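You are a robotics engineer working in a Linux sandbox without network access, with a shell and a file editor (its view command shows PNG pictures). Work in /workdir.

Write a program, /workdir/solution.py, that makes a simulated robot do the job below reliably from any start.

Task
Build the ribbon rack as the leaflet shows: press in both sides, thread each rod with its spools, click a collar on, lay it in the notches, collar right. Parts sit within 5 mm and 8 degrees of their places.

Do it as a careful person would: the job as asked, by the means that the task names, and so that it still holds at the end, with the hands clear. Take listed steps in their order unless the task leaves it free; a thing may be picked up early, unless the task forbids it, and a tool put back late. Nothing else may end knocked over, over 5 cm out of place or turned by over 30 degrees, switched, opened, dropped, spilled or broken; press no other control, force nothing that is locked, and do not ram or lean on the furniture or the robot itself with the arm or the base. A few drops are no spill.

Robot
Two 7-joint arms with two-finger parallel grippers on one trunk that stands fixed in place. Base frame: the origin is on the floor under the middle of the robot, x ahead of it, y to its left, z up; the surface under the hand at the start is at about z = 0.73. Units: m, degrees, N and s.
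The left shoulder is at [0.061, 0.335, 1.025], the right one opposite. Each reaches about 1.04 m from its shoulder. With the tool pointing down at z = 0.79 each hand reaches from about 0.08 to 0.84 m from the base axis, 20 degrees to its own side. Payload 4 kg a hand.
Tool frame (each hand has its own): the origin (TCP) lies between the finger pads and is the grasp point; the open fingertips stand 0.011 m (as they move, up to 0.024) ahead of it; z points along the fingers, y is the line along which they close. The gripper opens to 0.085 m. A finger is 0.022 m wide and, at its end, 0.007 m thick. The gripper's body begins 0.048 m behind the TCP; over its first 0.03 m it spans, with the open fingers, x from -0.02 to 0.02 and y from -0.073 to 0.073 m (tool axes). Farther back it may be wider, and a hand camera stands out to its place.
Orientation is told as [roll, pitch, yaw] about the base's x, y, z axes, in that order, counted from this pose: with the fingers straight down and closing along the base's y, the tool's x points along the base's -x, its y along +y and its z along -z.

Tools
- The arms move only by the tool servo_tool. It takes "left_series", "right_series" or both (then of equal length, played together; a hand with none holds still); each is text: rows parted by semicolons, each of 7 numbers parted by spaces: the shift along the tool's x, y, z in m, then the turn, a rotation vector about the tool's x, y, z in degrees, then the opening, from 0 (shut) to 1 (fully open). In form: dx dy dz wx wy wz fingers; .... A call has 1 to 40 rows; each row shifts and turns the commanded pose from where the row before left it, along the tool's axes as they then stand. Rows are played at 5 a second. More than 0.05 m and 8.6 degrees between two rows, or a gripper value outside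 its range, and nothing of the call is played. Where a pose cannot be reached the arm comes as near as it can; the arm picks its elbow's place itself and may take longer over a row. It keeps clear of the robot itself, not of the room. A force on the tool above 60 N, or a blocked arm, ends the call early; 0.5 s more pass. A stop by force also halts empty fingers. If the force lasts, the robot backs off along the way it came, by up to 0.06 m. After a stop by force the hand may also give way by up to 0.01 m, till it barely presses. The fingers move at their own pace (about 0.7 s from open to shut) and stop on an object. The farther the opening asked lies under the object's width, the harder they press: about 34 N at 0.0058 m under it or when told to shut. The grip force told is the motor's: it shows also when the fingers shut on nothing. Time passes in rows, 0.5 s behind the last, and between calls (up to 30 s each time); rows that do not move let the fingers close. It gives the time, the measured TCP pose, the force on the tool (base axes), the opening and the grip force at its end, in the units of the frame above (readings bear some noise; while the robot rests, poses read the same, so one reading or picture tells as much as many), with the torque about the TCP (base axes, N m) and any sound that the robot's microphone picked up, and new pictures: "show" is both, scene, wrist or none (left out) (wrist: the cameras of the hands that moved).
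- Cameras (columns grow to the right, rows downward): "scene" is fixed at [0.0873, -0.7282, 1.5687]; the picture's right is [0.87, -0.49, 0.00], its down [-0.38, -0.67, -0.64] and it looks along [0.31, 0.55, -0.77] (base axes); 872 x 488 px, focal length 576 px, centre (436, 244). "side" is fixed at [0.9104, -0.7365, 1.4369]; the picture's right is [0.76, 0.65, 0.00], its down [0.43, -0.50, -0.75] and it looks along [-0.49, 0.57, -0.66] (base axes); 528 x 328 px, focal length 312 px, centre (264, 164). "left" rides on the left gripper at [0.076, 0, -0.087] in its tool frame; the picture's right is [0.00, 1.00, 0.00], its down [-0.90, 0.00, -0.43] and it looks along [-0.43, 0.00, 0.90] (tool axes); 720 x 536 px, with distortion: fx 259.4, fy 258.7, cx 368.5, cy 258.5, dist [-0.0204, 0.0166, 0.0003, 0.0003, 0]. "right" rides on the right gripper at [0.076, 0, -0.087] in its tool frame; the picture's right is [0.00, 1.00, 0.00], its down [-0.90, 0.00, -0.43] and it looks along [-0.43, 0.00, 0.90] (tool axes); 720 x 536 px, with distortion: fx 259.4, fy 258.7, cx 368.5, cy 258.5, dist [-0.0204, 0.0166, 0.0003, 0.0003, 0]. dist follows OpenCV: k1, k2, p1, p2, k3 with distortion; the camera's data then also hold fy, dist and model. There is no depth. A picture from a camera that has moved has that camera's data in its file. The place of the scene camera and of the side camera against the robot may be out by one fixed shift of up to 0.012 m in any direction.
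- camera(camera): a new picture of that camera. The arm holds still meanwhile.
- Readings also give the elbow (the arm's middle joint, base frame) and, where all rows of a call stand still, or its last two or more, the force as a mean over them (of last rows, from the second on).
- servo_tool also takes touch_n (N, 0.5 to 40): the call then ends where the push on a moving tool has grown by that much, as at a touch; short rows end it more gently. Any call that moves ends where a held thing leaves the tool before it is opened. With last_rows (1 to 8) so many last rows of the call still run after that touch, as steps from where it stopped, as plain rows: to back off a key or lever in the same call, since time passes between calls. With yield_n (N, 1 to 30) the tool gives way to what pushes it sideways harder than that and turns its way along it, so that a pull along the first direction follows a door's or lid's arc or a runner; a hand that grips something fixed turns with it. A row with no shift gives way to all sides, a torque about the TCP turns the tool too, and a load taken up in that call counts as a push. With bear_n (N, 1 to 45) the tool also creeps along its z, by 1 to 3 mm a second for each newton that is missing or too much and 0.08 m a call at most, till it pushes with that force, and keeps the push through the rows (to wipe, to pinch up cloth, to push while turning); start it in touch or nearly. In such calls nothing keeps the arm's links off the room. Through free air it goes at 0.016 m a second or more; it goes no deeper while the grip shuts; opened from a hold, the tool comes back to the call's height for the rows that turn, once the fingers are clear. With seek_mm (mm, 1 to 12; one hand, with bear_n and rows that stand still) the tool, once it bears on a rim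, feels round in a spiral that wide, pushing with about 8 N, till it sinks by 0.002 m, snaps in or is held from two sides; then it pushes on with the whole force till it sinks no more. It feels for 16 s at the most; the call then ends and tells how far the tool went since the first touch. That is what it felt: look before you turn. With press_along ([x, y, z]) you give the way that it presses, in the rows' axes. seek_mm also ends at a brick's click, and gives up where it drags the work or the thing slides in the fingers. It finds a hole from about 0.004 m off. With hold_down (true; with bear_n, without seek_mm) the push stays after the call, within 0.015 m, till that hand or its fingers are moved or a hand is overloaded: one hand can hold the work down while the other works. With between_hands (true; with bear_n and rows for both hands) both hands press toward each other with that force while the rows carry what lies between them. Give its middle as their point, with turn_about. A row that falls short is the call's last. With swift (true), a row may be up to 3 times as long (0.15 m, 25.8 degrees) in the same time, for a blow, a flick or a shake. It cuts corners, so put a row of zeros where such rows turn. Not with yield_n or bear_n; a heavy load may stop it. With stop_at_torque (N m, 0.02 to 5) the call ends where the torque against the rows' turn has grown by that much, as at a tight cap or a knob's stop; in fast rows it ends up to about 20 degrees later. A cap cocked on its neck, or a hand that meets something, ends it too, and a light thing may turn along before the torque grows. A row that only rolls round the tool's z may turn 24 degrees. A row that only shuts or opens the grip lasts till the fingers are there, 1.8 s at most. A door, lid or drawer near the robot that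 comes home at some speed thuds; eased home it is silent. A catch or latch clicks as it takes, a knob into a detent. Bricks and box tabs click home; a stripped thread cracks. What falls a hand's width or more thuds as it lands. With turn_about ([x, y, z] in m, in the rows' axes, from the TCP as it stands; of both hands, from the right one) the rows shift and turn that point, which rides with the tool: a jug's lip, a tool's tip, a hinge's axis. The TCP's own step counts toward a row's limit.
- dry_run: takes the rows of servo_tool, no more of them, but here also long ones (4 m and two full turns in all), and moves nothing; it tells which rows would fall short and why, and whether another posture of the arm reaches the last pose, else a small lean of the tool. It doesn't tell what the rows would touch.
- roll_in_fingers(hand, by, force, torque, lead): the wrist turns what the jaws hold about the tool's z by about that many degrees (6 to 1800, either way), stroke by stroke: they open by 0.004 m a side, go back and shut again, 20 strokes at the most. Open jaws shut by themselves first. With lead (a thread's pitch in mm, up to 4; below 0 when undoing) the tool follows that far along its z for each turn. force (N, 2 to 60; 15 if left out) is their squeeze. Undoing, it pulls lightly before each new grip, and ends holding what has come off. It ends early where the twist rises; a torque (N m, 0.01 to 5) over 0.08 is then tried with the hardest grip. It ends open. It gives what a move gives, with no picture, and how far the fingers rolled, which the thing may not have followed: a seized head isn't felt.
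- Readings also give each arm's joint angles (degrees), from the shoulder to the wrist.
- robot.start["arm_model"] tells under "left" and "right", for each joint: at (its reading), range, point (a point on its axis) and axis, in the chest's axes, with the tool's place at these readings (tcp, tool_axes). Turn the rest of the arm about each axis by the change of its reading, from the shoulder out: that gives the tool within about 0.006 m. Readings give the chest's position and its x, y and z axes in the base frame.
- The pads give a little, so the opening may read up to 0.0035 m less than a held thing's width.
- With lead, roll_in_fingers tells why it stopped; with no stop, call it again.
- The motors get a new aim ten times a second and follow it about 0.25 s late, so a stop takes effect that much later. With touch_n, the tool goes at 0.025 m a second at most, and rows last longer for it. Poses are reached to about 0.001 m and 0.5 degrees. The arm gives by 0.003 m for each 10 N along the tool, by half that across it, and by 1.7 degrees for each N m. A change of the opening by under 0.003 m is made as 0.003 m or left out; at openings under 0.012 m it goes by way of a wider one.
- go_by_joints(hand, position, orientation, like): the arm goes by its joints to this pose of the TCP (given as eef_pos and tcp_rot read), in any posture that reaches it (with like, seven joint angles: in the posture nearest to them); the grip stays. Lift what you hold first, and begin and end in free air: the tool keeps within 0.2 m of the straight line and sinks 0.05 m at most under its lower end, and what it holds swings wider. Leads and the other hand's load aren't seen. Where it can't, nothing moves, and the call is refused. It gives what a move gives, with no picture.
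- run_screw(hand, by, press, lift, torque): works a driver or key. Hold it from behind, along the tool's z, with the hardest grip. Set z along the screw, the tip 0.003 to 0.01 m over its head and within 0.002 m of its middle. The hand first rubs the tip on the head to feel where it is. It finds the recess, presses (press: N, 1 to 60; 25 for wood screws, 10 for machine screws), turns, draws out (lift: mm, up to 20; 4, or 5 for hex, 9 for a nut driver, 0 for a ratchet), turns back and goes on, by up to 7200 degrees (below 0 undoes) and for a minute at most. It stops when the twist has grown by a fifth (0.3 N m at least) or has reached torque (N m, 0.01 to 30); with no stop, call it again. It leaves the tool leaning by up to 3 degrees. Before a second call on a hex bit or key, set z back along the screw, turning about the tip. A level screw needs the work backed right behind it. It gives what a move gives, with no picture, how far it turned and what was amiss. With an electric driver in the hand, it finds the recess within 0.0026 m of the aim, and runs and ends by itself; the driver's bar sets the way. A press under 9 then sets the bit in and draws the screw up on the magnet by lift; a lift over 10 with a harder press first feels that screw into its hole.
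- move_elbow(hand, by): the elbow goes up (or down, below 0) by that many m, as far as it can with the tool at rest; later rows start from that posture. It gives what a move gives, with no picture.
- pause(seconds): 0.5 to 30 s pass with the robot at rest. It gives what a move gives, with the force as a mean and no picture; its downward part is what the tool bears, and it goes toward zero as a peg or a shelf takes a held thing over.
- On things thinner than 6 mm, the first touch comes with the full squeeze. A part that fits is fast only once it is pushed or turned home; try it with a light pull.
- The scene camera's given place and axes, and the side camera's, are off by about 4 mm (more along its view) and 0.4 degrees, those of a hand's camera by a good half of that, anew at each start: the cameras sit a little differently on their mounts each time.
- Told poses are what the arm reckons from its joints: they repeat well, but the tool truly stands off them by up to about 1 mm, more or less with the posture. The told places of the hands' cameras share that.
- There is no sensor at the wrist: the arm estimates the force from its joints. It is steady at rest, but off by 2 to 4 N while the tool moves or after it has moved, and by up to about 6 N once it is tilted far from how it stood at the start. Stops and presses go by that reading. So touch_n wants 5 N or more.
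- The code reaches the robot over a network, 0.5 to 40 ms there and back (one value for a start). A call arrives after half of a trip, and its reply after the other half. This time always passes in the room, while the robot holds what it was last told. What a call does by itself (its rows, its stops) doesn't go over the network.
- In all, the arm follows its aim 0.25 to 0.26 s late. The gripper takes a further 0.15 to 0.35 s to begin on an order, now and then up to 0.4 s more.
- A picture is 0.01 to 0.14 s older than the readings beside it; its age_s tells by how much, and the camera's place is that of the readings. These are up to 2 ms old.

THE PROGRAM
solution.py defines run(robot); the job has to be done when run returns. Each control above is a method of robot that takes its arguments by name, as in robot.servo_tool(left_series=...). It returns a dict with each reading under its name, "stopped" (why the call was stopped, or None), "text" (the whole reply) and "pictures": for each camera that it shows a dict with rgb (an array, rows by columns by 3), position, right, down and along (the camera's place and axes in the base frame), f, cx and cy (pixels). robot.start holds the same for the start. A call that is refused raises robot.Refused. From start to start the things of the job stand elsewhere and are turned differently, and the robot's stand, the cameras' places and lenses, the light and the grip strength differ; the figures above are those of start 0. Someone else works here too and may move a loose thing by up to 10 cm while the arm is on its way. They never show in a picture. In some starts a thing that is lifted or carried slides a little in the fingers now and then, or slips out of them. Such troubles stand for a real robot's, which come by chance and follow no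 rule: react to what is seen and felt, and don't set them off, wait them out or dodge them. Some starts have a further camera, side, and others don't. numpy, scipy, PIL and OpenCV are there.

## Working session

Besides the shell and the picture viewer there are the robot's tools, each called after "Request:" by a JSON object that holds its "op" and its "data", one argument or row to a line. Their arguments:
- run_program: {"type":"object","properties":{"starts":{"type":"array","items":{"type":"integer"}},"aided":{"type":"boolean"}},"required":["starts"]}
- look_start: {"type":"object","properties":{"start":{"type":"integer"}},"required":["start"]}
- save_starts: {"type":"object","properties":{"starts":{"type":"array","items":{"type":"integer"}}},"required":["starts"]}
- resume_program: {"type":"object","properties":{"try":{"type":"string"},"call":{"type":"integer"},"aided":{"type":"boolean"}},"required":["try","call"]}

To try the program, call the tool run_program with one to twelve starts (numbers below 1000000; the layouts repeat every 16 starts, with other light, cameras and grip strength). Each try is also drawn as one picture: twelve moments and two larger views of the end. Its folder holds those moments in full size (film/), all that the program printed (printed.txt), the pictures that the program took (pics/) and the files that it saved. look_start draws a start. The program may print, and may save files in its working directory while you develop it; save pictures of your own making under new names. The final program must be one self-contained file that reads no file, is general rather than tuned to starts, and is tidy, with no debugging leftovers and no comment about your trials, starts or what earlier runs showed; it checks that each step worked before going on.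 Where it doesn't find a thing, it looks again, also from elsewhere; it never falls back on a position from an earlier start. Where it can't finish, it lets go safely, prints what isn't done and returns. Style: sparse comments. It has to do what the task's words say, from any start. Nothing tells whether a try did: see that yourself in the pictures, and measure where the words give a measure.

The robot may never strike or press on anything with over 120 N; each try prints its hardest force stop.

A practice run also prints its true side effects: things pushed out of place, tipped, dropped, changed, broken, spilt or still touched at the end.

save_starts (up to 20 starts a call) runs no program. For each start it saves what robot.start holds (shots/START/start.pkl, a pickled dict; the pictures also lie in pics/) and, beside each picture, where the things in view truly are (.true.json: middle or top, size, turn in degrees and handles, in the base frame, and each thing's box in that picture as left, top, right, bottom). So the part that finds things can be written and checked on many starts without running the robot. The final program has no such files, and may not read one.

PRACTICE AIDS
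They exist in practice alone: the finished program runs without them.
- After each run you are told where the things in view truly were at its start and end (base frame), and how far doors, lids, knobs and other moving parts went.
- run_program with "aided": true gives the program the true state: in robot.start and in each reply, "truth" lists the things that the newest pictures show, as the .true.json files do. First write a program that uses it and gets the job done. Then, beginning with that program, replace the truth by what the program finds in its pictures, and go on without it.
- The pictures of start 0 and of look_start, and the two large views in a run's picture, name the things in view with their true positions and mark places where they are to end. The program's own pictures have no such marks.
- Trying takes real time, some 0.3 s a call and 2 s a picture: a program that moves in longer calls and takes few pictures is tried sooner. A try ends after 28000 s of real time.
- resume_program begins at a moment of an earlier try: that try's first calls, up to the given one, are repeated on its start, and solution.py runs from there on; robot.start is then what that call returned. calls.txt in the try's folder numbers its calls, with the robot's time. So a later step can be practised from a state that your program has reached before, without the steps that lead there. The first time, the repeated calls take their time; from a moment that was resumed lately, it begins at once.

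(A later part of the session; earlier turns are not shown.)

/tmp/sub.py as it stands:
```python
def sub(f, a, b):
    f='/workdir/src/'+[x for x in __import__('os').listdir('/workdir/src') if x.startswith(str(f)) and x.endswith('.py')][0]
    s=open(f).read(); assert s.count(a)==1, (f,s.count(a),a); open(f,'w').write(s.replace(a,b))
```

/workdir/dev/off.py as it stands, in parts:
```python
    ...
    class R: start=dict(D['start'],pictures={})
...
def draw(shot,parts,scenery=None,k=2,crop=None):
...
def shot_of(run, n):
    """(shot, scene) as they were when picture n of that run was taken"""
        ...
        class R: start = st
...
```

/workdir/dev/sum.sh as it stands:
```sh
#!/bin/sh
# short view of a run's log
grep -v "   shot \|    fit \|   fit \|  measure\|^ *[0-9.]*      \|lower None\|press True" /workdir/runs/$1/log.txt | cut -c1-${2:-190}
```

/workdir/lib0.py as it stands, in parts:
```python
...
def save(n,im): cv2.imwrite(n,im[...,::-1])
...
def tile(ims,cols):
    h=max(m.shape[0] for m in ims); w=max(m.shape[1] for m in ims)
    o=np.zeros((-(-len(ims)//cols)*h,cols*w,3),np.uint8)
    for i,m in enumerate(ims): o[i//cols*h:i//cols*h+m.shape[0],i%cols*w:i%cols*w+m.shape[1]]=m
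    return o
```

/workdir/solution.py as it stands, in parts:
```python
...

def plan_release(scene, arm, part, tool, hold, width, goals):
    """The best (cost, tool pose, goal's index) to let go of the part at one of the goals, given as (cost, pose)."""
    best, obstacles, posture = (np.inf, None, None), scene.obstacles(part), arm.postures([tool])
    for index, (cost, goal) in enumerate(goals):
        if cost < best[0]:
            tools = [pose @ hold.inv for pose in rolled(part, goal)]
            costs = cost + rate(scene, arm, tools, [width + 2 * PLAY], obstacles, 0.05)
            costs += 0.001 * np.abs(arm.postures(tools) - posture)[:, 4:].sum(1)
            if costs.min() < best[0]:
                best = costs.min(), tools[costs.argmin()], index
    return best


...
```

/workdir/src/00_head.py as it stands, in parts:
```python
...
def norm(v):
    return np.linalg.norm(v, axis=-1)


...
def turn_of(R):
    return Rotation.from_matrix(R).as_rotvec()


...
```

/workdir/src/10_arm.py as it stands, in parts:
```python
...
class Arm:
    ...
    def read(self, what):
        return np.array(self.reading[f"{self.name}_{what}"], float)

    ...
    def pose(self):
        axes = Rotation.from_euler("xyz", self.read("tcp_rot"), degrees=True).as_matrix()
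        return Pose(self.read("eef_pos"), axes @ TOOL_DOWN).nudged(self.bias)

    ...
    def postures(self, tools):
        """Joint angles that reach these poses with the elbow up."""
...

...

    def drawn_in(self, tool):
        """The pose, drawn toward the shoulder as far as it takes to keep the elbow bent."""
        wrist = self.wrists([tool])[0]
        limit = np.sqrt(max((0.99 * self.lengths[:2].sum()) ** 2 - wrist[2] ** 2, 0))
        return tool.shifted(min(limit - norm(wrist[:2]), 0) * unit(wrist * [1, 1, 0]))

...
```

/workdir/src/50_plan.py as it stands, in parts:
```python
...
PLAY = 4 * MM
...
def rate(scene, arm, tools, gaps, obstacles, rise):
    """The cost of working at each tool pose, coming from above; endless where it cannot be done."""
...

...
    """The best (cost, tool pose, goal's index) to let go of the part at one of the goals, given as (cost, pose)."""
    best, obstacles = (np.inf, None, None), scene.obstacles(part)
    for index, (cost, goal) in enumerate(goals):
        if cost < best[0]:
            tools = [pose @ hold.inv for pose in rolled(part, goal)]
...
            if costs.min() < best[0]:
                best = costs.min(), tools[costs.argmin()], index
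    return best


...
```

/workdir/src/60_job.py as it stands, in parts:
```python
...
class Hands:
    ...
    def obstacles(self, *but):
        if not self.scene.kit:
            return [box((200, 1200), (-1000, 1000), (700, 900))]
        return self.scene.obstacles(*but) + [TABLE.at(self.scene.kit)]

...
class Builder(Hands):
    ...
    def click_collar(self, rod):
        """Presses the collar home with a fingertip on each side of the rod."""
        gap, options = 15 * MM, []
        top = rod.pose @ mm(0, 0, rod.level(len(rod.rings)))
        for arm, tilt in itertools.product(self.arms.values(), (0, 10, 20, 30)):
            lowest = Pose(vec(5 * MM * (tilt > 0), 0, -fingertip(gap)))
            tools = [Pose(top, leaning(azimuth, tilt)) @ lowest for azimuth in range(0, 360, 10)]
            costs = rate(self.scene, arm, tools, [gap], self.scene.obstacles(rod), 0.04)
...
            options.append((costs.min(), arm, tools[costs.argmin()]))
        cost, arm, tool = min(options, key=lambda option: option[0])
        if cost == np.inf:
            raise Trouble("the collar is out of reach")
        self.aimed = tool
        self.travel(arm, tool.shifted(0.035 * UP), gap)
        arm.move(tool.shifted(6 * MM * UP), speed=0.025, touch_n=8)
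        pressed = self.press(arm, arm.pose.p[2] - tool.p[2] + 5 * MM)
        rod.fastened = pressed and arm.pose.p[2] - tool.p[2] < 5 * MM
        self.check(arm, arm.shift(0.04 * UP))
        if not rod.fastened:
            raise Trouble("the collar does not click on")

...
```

Request:
{"op": "run_program", "data": {
  "starts": [43,44,45,46,47,54]
}}

```text
start 43: the program ran to its end; ended at 855 s after 370 calls; force stops 0; side effects: none; picture: runs/016_start43/film.png
truly, at the start (base frame, m): spool rod middle [0.469, 0.035, 0.815], turned -90.0 degrees; red ribbon spool middle [0.541, -0.338, 0.75], turned 157.0 degrees; gold ribbon spool middle [0.564, 0.255, 0.75], turned -90.0 degrees; green ribbon spool middle [0.553, -0.447, 0.75], turned -33.0 degrees; white ribbon spool middle [0.659, 0.17, 0.75], turned -90.0 degrees; spool rod middle [0.569, 0.035, 0.815], turned -90.0 degrees; blue ribbon spool middle [0.489, 0.188, 0.75], turned -99.0 degrees; white ribbon spool middle [0.435, -0.516, 0.75], turned 11.0 degrees; pink ribbon spool middle [0.469, 0.255, 0.75], turned -90.0 degrees; red ribbon spool middle [0.71, 0.344, 0.749], turned -159.0 degrees; spool rod middle [0.636, 0.04, 0.811], turned -93.0 degrees; green ribbon spool middle [0.564, 0.17, 0.75], turned -90.0 degrees; pink ribbon spool middle [0.435, -0.409, 0.75], turned 16.0 degrees; gold ribbon spool middle [0.688, -0.448, 0.75], turned 122.0 degrees; blue ribbon spool middle [0.633, -0.355, 0.75], turned -135.0 degrees; stepped rack side middle [0.579, -0.225, 0.787], turned -90.0 degrees
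truly, at the end (base frame, m): spool rod middle [0.469, 0.035, 0.815], turned -90.0 degrees; red ribbon spool middle [0.541, -0.338, 0.75], turned 157.0 degrees; gold ribbon spool middle [0.564, 0.255, 0.75], turned -90.0 degrees; green ribbon spool middle [0.553, -0.447, 0.75], turned -33.0 degrees; white ribbon spool middle [0.659, 0.17, 0.75], turned -90.0 degrees; spool rod middle [0.569, 0.035, 0.815], turned -90.0 degrees; blue ribbon spool middle [0.489, 0.188, 0.75], turned -99.0 degrees; white ribbon spool middle [0.435, -0.516, 0.75], turned 11.0 degrees; pink ribbon spool middle [0.469, 0.255, 0.75], turned -90.0 degrees; red ribbon spool middle [0.71, 0.344, 0.749], turned -159.0 degrees; spool rod middle [0.636, 0.04, 0.811], turned -93.0 degrees; green ribbon spool middle [0.564, 0.17, 0.75], turned -90.0 degrees; pink ribbon spool middle [0.435, -0.409, 0.75], turned 16.0 degrees; gold ribbon spool middle [0.688, -0.448, 0.75], turned 122.0 degrees; blue ribbon spool middle [0.633, -0.355, 0.75], turned -135.0 degrees; stepped rack side middle [0.579, -0.225, 0.787], turned -90.0 degrees
Given up, since not found: side, rod, rod, rod, collar, collar, red spool. Still to do: press in the left side, press in the right side, thread the back rod, click its collar on, lay the back rod in its notches, thread the middle rod, click its collar on, lay the middle rod in its notches, thread the front rod, click its collar on, lay the front rod in its notches.
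FAIL ['135:not found: rod, red spool', '207:not found: rod, red spool', '268:not found: rod, red spool', '335:not found: side, side, rod, rod, red spool', '407:not found: side, side, rod, red spool', '457:not found: side, side, rod, red spool', '501:not found: side, rod, rod, rod, collar, collar, red spool', '574:not found: side, rod, rod, collar, red spool', '642:not found: side, rod, rod, rod, red spool', '699:not found: rod, rod, red spool', '766:not found: side, side, rod, rod, rod, collar, blue spool, red spool, white spool', '822:not found: side, rod, rod, rod, collar, collar, red spool']

start 44: the program ran to its end; ended at 353 s after 209 calls; force stops 0; side effects: none; picture: runs/016_start44/film.png
truly, at the start (base frame, m): spool rod middle [0.519, -0.015, 0.815], turned -90.0 degrees; red ribbon spool middle [0.571, -0.406, 0.75], turned -55.0 degrees; gold ribbon spool middle [0.614, 0.205, 0.75], turned -90.0 degrees; green ribbon spool middle [0.596, -0.533, 0.75], turned -47.0 degrees; white ribbon spool middle [0.761, 0.13, 0.75], turned 64.0 degrees; spool rod middle [0.715, -0.044, 0.751], turned -126.0 degrees; blue ribbon spool middle [0.525, 0.166, 0.75], turned 47.0 degrees; white ribbon spool middle [0.51, -0.554, 0.75], turned -178.0 degrees; pink ribbon spool middle [0.499, 0.261, 0.75], turned 59.0 degrees; red ribbon spool middle [0.72, 0.228, 0.75], turned 95.0 degrees; spool rod middle [0.719, -0.015, 0.815], turned -90.0 degrees; green ribbon spool middle [0.614, 0.12, 0.75], turned -90.0 degrees; pink ribbon spool middle [0.452, -0.389, 0.75], turned 92.0 degrees; gold ribbon spool middle [0.712, -0.572, 0.75], turned 5.0 degrees; blue ribbon spool middle [0.709, -0.4, 0.75], turned -90.0 degrees; stepped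 rack side middle [0.629, -0.275, 0.787], turned -90.0 degrees
truly, at the end (base frame, m): spool rod middle [0.519, -0.015, 0.815], turned -90.0 degrees; red ribbon spool middle [0.571, -0.406, 0.75], turned -55.0 degrees; gold ribbon spool middle [0.614, 0.205, 0.75], turned -90.0 degrees; green ribbon spool middle [0.519, -0.015, 0.78], turned 13.0 degrees; white ribbon spool middle [0.761, 0.13, 0.75], turned 64.0 degrees; spool rod middle [0.62, -0.015, 0.815], turned 9.0 degrees; blue ribbon spool middle [0.525, 0.166, 0.75], turned 47.0 degrees; white ribbon spool middle [0.51, -0.554, 0.75], turned -178.0 degrees; pink ribbon spool middle [0.519, -0.015, 0.802], turned 69.0 degrees; red ribbon spool middle [0.72, 0.228, 0.75], turned 95.0 degrees; spool rod middle [0.719, -0.015, 0.815], turned -90.0 degrees; green ribbon spool middle [0.614, 0.12, 0.75], turned -90.0 degrees; pink ribbon spool middle [0.452, -0.389, 0.75], turned 92.0 degrees; gold ribbon spool middle [0.519, -0.016, 0.823], turned 75.0 degrees; blue ribbon spool middle [0.519, -0.015, 0.845], turned -50.0 degrees; stepped rack side middle [0.63, -0.088, 0.795], turned -90.0 degrees
n old(self, *a, **k)
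                ~~~^^^^^^^^^^^^^^^
  File "solution.py", line 1687, in click_collar
    costs += tilt / 50 + 0.5 * (arm is not self.active) + [0.1 * norm(turn_of(t.R @ arm.pose.R.T)) for t in tools]
             ~~~~~~~~~~~~~~~~~~~~~~~~~~~~~~~~~~~~~~~~~~~^~~~~~~~~~~~~~~~~~~~~~~~~~~~~~~~~~~~~~~~~~~~~~~~~~~~~~~~~~
TypeError: unsupported operand type(s) for +: 'float' and 'list'

FAIL []

start 45: the program ran to its end; ended at 545 s after 313 calls; force stops 0; side effects: none; picture: runs/016_start45/film.png
truly, at the start (base frame, m): spool rod middle [0.511, 0.018, 0.811], turned 65.0 degrees; red ribbon spool middle [0.564, -0.35, 0.75], turned -90.0 degrees; gold ribbon spool middle [0.564, 0.255, 0.75], turned -90.0 degrees; green ribbon spool middle [0.541, -0.426, 0.75], turned -124.0 degrees; white ribbon spool middle [0.74, 0.197, 0.75], turned -136.0 degrees; spool rod middle [0.569, 0.035, 0.815], turned -90.0 degrees; blue ribbon spool middle [0.469, 0.17, 0.75], turned -90.0 degrees; white ribbon spool middle [0.419, -0.463, 0.75], turned -19.0 degrees; pink ribbon spool middle [0.466, 0.347, 0.748], turned -174.0 degrees; red ribbon spool middle [0.703, 0.331, 0.75], turned -142.0 degrees; spool rod middle [0.669, 0.035, 0.815], turned -90.0 degrees; green ribbon spool middle [0.564, 0.17, 0.75], turned -90.0 degrees; pink ribbon spool middle [0.438, -0.332, 0.75], turned -157.0 degrees; gold ribbon spool middle [0.64, -0.419, 0.75], turned 15.0 degrees; blue ribbon spool middle [0.659, -0.35, 0.75], turned -90.0 degrees; stepped rack side middle [0.579, -0.225, 0.787], turned -90.0 degrees
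truly, at the end (base frame, m): spool rod middle [0.47, 0.035, 0.815], turned 68.0 degrees; red ribbon spool middle [0.564, -0.35, 0.75], turned -90.0 degrees; gold ribbon spool middle [0.564, 0.255, 0.75], turned -90.0 degrees; green ribbon spool middle [0.541, -0.426, 0.75], turned -124.0 degrees; white ribbon spool middle [0.74, 0.197, 0.75], turned -136.0 degrees; spool rod middle [0.569, 0.035, 0.815], turned -90.0 degrees; blue ribbon spool middle [0.47, 0.035, 0.845], turned -101.0 degrees; white ribbon spool middle [0.419, -0.463, 0.75], turned -19.0 degrees; pink ribbon spool middle [0.47, 0.035, 0.802], turned -143.0 degrees; red ribbon spool middle [0.703, 0.331, 0.75], turned -142.0 degrees; spool rod middle [0.669, 0.035, 0.815], turned -90.0 degrees; green ribbon spool middle [0.469, 0.035, 0.78], turned -111.0 degrees; pink ribbon spool middle [0.438, -0.332, 0.75], turned -157.0 degrees; gold ribbon spool middle [0.469, 0.034, 0.823], turned 66.0 degrees; blue ribbon spool middle [0.659, -0.35, 0.75], turned -90.0 degrees; stepped rack side middle [0.58, -0.161, 0.795], turned -90.0 degrees
n old(self, *a, **k)
                ~~~^^^^^^^^^^^^^^^
  File "solution.py", line 1687, in click_collar
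    costs += tilt / 50 + 0.5 * (arm is not self.active) + [0.1 * norm(turn_of(t.R @ arm.pose.R.T)) for t in tools]
             ~~~~~~~~~~~~~~~~~~~~~~~~~~~~~~~~~~~~~~~~~~~^~~~~~~~~~~~~~~~~~~~~~~~~~~~~~~~~~~~~~~~~~~~~~~~~~~~~~~~~~
TypeError: unsupported operand type(s) for +: 'float' and 'list'

FAIL ['127:not found: pink spool', '187:not found: pink spool', '228:not found: pink spool']

start 46: the program ran to its end; ended at 753 s after 391 calls; force stops 0; side effects: none; picture: runs/016_start46/film.png
truly, at the start (base frame, m): spool rod middle [0.446, -0.081, 0.765], turned -138.0 degrees; red ribbon spool middle [0.464, -0.4, 0.75], turned -90.0 degrees; gold ribbon spool middle [0.461, 0.229, 0.75], turned 10.0 degrees; green ribbon spool middle [0.445, -0.561, 0.75], turned 136.0 degrees; white ribbon spool middle [0.668, 0.126, 0.75], turned -178.0 degrees; spool rod middle [0.469, -0.014, 0.815], turned -91.0 degrees; blue ribbon spool middle [0.369, 0.12, 0.75], turned -90.0 degrees; white ribbon spool middle [0.298, -0.474, 0.75], turned -117.0 degrees; pink ribbon spool middle [0.369, 0.205, 0.75], turned -90.0 degrees; red ribbon spool middle [0.565, 0.28, 0.75], turned -123.0 degrees; spool rod middle [0.475, -0.041, 0.766], turned -40.0 degrees; green ribbon spool middle [0.464, 0.12, 0.75], turned -90.0 degrees; pink ribbon spool middle [0.355, -0.386, 0.75], turned -69.0 degrees; gold ribbon spool middle [0.558, -0.57, 0.75], turned -178.0 degrees; blue ribbon spool middle [0.581, -0.393, 0.75], turned -75.0 degrees; stepped rack side middle [0.479, -0.275, 0.787], turned -90.0 degrees
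truly, at the end (base frame, m): spool rod middle [0.37, -0.015, 0.815], turned 42.0 degrees; red ribbon spool middle [0.464, -0.4, 0.75], turned -90.0 degrees; gold ribbon spool middle [0.369, -0.014, 0.823], turned -12.0 degrees; green ribbon spool middle [0.445, -0.561, 0.75], turned 136.0 degrees; white ribbon spool middle [0.668, 0.126, 0.75], turned -178.0 degrees; spool rod middle [0.469, -0.014, 0.815], turned -91.0 degrees; blue ribbon spool middle [0.369, -0.015, 0.845], turned -119.0 degrees; white ribbon spool middle [0.298, -0.474, 0.75], turned -117.0 degrees; pink ribbon spool middle [0.37, -0.015, 0.802], turned -80.0 degrees; red ribbon spool middle [0.565, 0.28, 0.75], turned -123.0 degrees; spool rod middle [0.569, -0.015, 0.815], turned 22.0 degrees; green ribbon spool middle [0.37, -0.015, 0.78], turned -89.0 degrees; pink ribbon spool middle [0.355, -0.386, 0.75], turned -69.0 degrees; gold ribbon spool middle [0.558, -0.57, 0.75], turned -178.0 degrees; blue ribbon spool middle [0.581, -0.393, 0.75], turned -75.0 degrees; stepped rack side middle [0.48, -0.211, 0.795], turned -90.0 degrees
n old(self, *a, **k)
                ~~~^^^^^^^^^^^^^^^
  File "solution.py", line 1687, in click_collar
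    costs += tilt / 50 + 0.5 * (arm is not self.active) + [0.1 * norm(turn_of(t.R @ arm.pose.R.T)) for t in tools]
             ~~~~~~~~~~~~~~~~~~~~~~~~~~~~~~~~~~~~~~~~~~~^~~~~~~~~~~~~~~~~~~~~~~~~~~~~~~~~~~~~~~~~~~~~~~~~~~~~~~~~~
TypeError: unsupported operand type(s) for +: 'float' and 'list'

FAIL ['187:the rod is not where it should be', '268:the rod was missed', '385:the rod is not where it should be', '606:the gold spool is not where it should be']

start 47: the program ran to its end; ended at 387 s after 223 calls; force stops 0; side effects: none; picture: runs/016_start47/film.png
truly, at the start (base frame, m): spool rod middle [0.562, 0.132, 0.751], turned -84.0 degrees; red ribbon spool middle [0.563, -0.292, 0.75], turned -6.0 degrees; gold ribbon spool middle [0.564, 0.305, 0.75], turned -90.0 degrees; green ribbon spool middle [0.593, -0.467, 0.75], turned 104.0 degrees; white ribbon spool middle [0.736, 0.225, 0.75], turned -89.0 degrees; spool rod middle [0.666, 0.038, 0.759], turned 74.0 degrees; blue ribbon spool middle [0.469, 0.22, 0.75], turned -90.0 degrees; white ribbon spool middle [0.505, -0.458, 0.75], turned 84.0 degrees; pink ribbon spool middle [0.436, 0.293, 0.75], turned 34.0 degrees; red ribbon spool middle [0.707, 0.319, 0.75], turned 1.0 degrees; spool rod middle [0.669, 0.085, 0.815], turned -90.0 degrees; green ribbon spool middle [0.55, 0.231, 0.75], turned 8.0 degrees; pink ribbon spool middle [0.457, -0.356, 0.75], turned -30.0 degrees; gold ribbon spool middle [0.706, -0.464, 0.75], turned 153.0 degrees; blue ribbon spool middle [0.726, -0.314, 0.75], turned 178.0 degrees; stepped rack side middle [0.579, -0.175, 0.787], turned -90.0 degrees
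truly, at the end (base frame, m): spool rod middle [0.57, 0.085, 0.815], turned 153.0 degrees; red ribbon spool middle [0.563, -0.292, 0.75], turned -6.0 degrees; gold ribbon spool middle [0.47, 0.085, 0.823], turned -70.0 degrees; green ribbon spool middle [0.47, 0.086, 0.78], turned -170.0 degrees; white ribbon spool middle [0.736, 0.225, 0.75], turned -89.0 degrees; spool rod middle [0.469, 0.086, 0.815], turned 116.0 degrees; blue ribbon spool middle [0.469, 0.22, 0.75], turned -90.0 degrees; white ribbon spool middle [0.505, -0.458, 0.75], turned 84.0 degrees; pink ribbon spool middle [0.47, 0.086, 0.802], turned 45.0 degrees; red ribbon spool middle [0.707, 0.319, 0.75], turned 1.0 degrees; spool rod middle [0.669, 0.085, 0.815], turned -90.0 degrees; green ribbon spool middle [0.55, 0.231, 0.75], turned 8.0 degrees; pink ribbon spool middle [0.457, -0.356, 0.75], turned -30.0 degrees; gold ribbon spool middle [0.706, -0.464, 0.75], turned 153.0 degrees; blue ribbon spool middle [0.47, 0.085, 0.845], turned -131.0 degrees; stepped rack side middle [0.575, -0.111, 0.795], turned -90.0 degrees
n old(self, *a, **k)
                ~~~^^^^^^^^^^^^^^^
  File "solution.py", line 1687, in click_collar
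    costs += tilt / 50 + 0.5 * (arm is not self.active) + [0.1 * norm(turn_of(t.R @ arm.pose.R.T)) for t in tools]
             ~~~~~~~~~~~~~~~~~~~~~~~~~~~~~~~~~~~~~~~~~~~^~~~~~~~~~~~~~~~~~~~~~~~~~~~~~~~~~~~~~~~~~~~~~~~~~~~~~~~~~
TypeError: unsupported operand type(s) for +: 'float' and 'list'

FAIL []

start 54: the program ran to its end; ended at 453 s after 291 calls; force stops 0; side effects: none; picture: runs/016_start54/film.png
truly, at the start (base frame, m): spool rod middle [0.652, 0.13, 0.751], turned -92.0 degrees; red ribbon spool middle [0.664, -0.3, 0.75], turned -90.0 degrees; gold ribbon spool middle [0.664, 0.305, 0.75], turned -90.0 degrees; green ribbon spool middle [0.718, -0.48, 0.75], turned -159.0 degrees; white ribbon spool middle [0.759, 0.22, 0.75], turned -90.0 degrees; spool rod middle [0.669, 0.085, 0.815], turned -90.0 degrees; blue ribbon spool middle [0.579, 0.231, 0.75], turned -66.0 degrees; white ribbon spool middle [0.542, -0.441, 0.75], turned -162.0 degrees; pink ribbon spool middle [0.569, 0.305, 0.75], turned -90.0 degrees; red ribbon spool middle [0.863, 0.249, 0.75], turned -106.0 degrees; spool rod middle [0.777, -0.003, 0.763], turned 0.0 degrees; green ribbon spool middle [0.664, 0.22, 0.75], turned -90.0 degrees; pink ribbon spool middle [0.569, -0.3, 0.75], turned -90.0 degrees; gold ribbon spool middle [0.826, -0.434, 0.75], turned -65.0 degrees; blue ribbon spool middle [0.735, -0.392, 0.75], turned -86.0 degrees; stepped rack side middle [0.679, -0.175, 0.787], turned -90.0 degrees
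truly, at the end (base frame, m): spool rod middle [0.569, 0.085, 0.815], turned -136.0 degrees; red ribbon spool middle [0.664, -0.3, 0.75], turned -90.0 degrees; gold ribbon spool middle [0.664, 0.305, 0.75], turned -90.0 degrees; green ribbon spool middle [0.718, -0.48, 0.75], turned -159.0 degrees; white ribbon spool middle [0.759, 0.22, 0.75], turned -90.0 degrees; spool rod middle [0.669, 0.085, 0.815], turned -90.0 degrees; blue ribbon spool middle [0.579, 0.231, 0.75], turned -66.0 degrees; white ribbon spool middle [0.542, -0.441, 0.75], turned -162.0 degrees; pink ribbon spool middle [0.569, 0.305, 0.75], turned -90.0 degrees; red ribbon spool middle [0.863, 0.249, 0.75], turned -106.0 degrees; spool rod middle [0.777, -0.003, 0.763], turned 0.0 degrees; green ribbon spool middle [0.664, 0.22, 0.75], turned -90.0 degrees; pink ribbon spool middle [0.569, -0.3, 0.75], turned -90.0 degrees; gold ribbon spool middle [0.826, -0.434, 0.75], turned -65.0 degrees; blue ribbon spool middle [0.735, -0.392, 0.75], turned -86.0 degrees; stepped rack side middle [0.679, -0.175, 0.787], turned -90.0 degrees
Given up, since there is no room to take the next part. Still to do: press in the left side, press in the right side, thread the back rod, click its collar on, lay the back rod in its notches, thread the middle rod, click its collar on, lay the middle rod in its notches, thread the front rod, click its collar on, lay the front rod in its notches.
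FAIL ['98:there is no room to take the next part', '138:there is no room to take the next part', '173:there is no room to take the next part', '211:there is no room to take the next part', '255:there is no room to take the next part', '292:there is no room to take the next part', '325:there is no room to take the next part', '357:there is no room to take the next part', '396:there is no room to take the next part', '441:there is no room to take the next part']
```

```bash
cd /workdir && python3 - <<'E'
exec(open('/tmp/sub.py').read())
sub(60,'''            costs += tilt / 50 + 0.5 * (arm is not self.active) + [0.1 * norm(turn_of(t.R @ arm.pose.R.T)) for t in tools]
''','''            costs += tilt / 50 + 0.5 * (arm is not self.active) + arm.effort(arm.pose, tools)
''')
sub(10,'''    def drawn_in(self, tool):''','''    def effort(self, start, tools):
        """The cost of turning the wrist from the start to each of these poses."""
        return 0.001 * np.abs(self.postures(tools) - self.postures([start]))[:, 4:].sum(1)

    def drawn_in(self, tool):''')
sub(50,'''def plan_release(scene, arm, part, tool, hold, width, goals):''','''def plan_release(scene, arm, part, start, hold, width, goals):''')
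sub(50,'''    best, obstacles, posture = (np.inf, None, None), scene.obstacles(part), arm.postures([tool])
''','''    best, obstacles = (np.inf, None, None), scene.obstacles(part)
''')
sub(50,'''            costs = cost + rate(scene, arm, tools, [width + 2 * PLAY], obstacles, 0.05)
            costs += 0.001 * np.abs(arm.postures(tools) - posture)[:, 4:].sum(1)
''','''            costs = cost + rate(scene, arm, tools, [width + 2 * PLAY], obstacles, 0.05) + arm.effort(start, tools)
''')
E
dev/sum.sh 016_start43 250 | head -24; python3 - <<'E'
exec(open('/workdir/dev/off.py').read())
S=[shot_of('016_start43',n) for n in range(11)]
W=S[10][1]
for n in (10,14): s,_=shot_of('016_start43',n); print(s.arm.name,s.arm.mount.p*1e3,np.degrees(turn_of(s.arm.mount.R)))
save('v/x.png',tile([draw(s,W.parts,k=1) for s,_ in S[:10]],3))
E
```

```text
   0.0 SURVEY
  53.7   search missing rod rod red spool | rods (array([-108. ,  137.4,    6.9]), array([-108.3,  137.2,  151.9]))
  53.7 LOOK_AGAIN
 115.8   dry: right hand would fall short: row 6, 7, 8, 9, 10, 11, 12, 13, 14, 15, 16, 17 (row 6: joint 2, 7 at its end (1 is at the shoulder); short by 0.006 m and 7.0 degrees; another posture of the arm reaches the last pose) of 22
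 115.8   dry: right hand would fall short: row 6, 7, 8, 9, 10, 11, 12, 13, 14, 15, 16, 17 (row 6: joint 2, 7 at its end (1 is at the shoulder); short by 0.007 m and 5.0 degrees; another posture of the arm reaches the last pose) of 22
 115.8   dry: right hand would fall short: row 6, 7, 8, 9, 10, 11, 12, 13, 14, 15, 16, 17 (row 6: joint 6, 7 at its end (1 is at the shoulder); short by 0.039 m and 18.0 degrees; another posture of the arm reaches the last pose) of 25
 117.8   SWING right [ -77.   45. -100.   98.  -31.   69.  -85.] [  42.   15.    0.   92.  -11.   49. -148.]
 135.1   review 67/1036 49/757 50/639 57/672 55/429 56/427 60/416 67/613 52/501 57/485 61/528 93/214 61/611 60/391 79/227 66/316 78/298 67/184 lost
 135.1   search rod (array([ -7.6, 137.8,  80.2]), array([-0.,  0.,  1.])) rod None red spool None
 135.1 TROUBLE look_again not found: rod, red spool
 135.1 LOOK_AGAIN
 207.0   review 65/1033 50/744 50/657 57/765 56/717 61/424 63/412 60/380 68/600 51/490 53/518 62/546 93/196 63/609 64/363 73/242 67/308 61/374 79/200 lost
 207.0   search rod None red spool None
 207.0 TROUBLE look_again not found: rod, red spool
 207.0 LOOK_AGAIN
 268.0   review 66/1030 48/747 48/639 58/660 52/718 58/428 61/412 59/399 67/602 52/502 54/488 62/528 94/216 63/611 58/395 79/227 68/316 77/298 69/196 lost
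 268.0   search rod None red spool None
 268.0 TROUBLE look_again not found: rod, red spool
 268.0 LOOK_AGAIN
 335.4   review 67/1024 44/784 43/736 58/728 47/718 59/444 57/416 55/407 63/612 53/501 62/422 61/529 47/581 64/611 61/398 47/440 58/392 69/320 79/151 lost side side rod
 335.4   search side None side None rod None rod None red spool None
 335.4 TROUBLE look_again not found: side, side, rod, rod, red spool
 335.4 LOOK_AGAIN
 407.2   review 70/1094 53/810 56/492 54/432 51/415 61/609 61/443 53/506 63/547 46/490 57/611 54/406 50/410 62/307 62/375 47/273 lost
left [ 1.62 -0.98  4.9 ] [-0.54  0.65 -0.59]
right [ 0.09  0.81 -2.49] [0.02 0.12 0.27]
```

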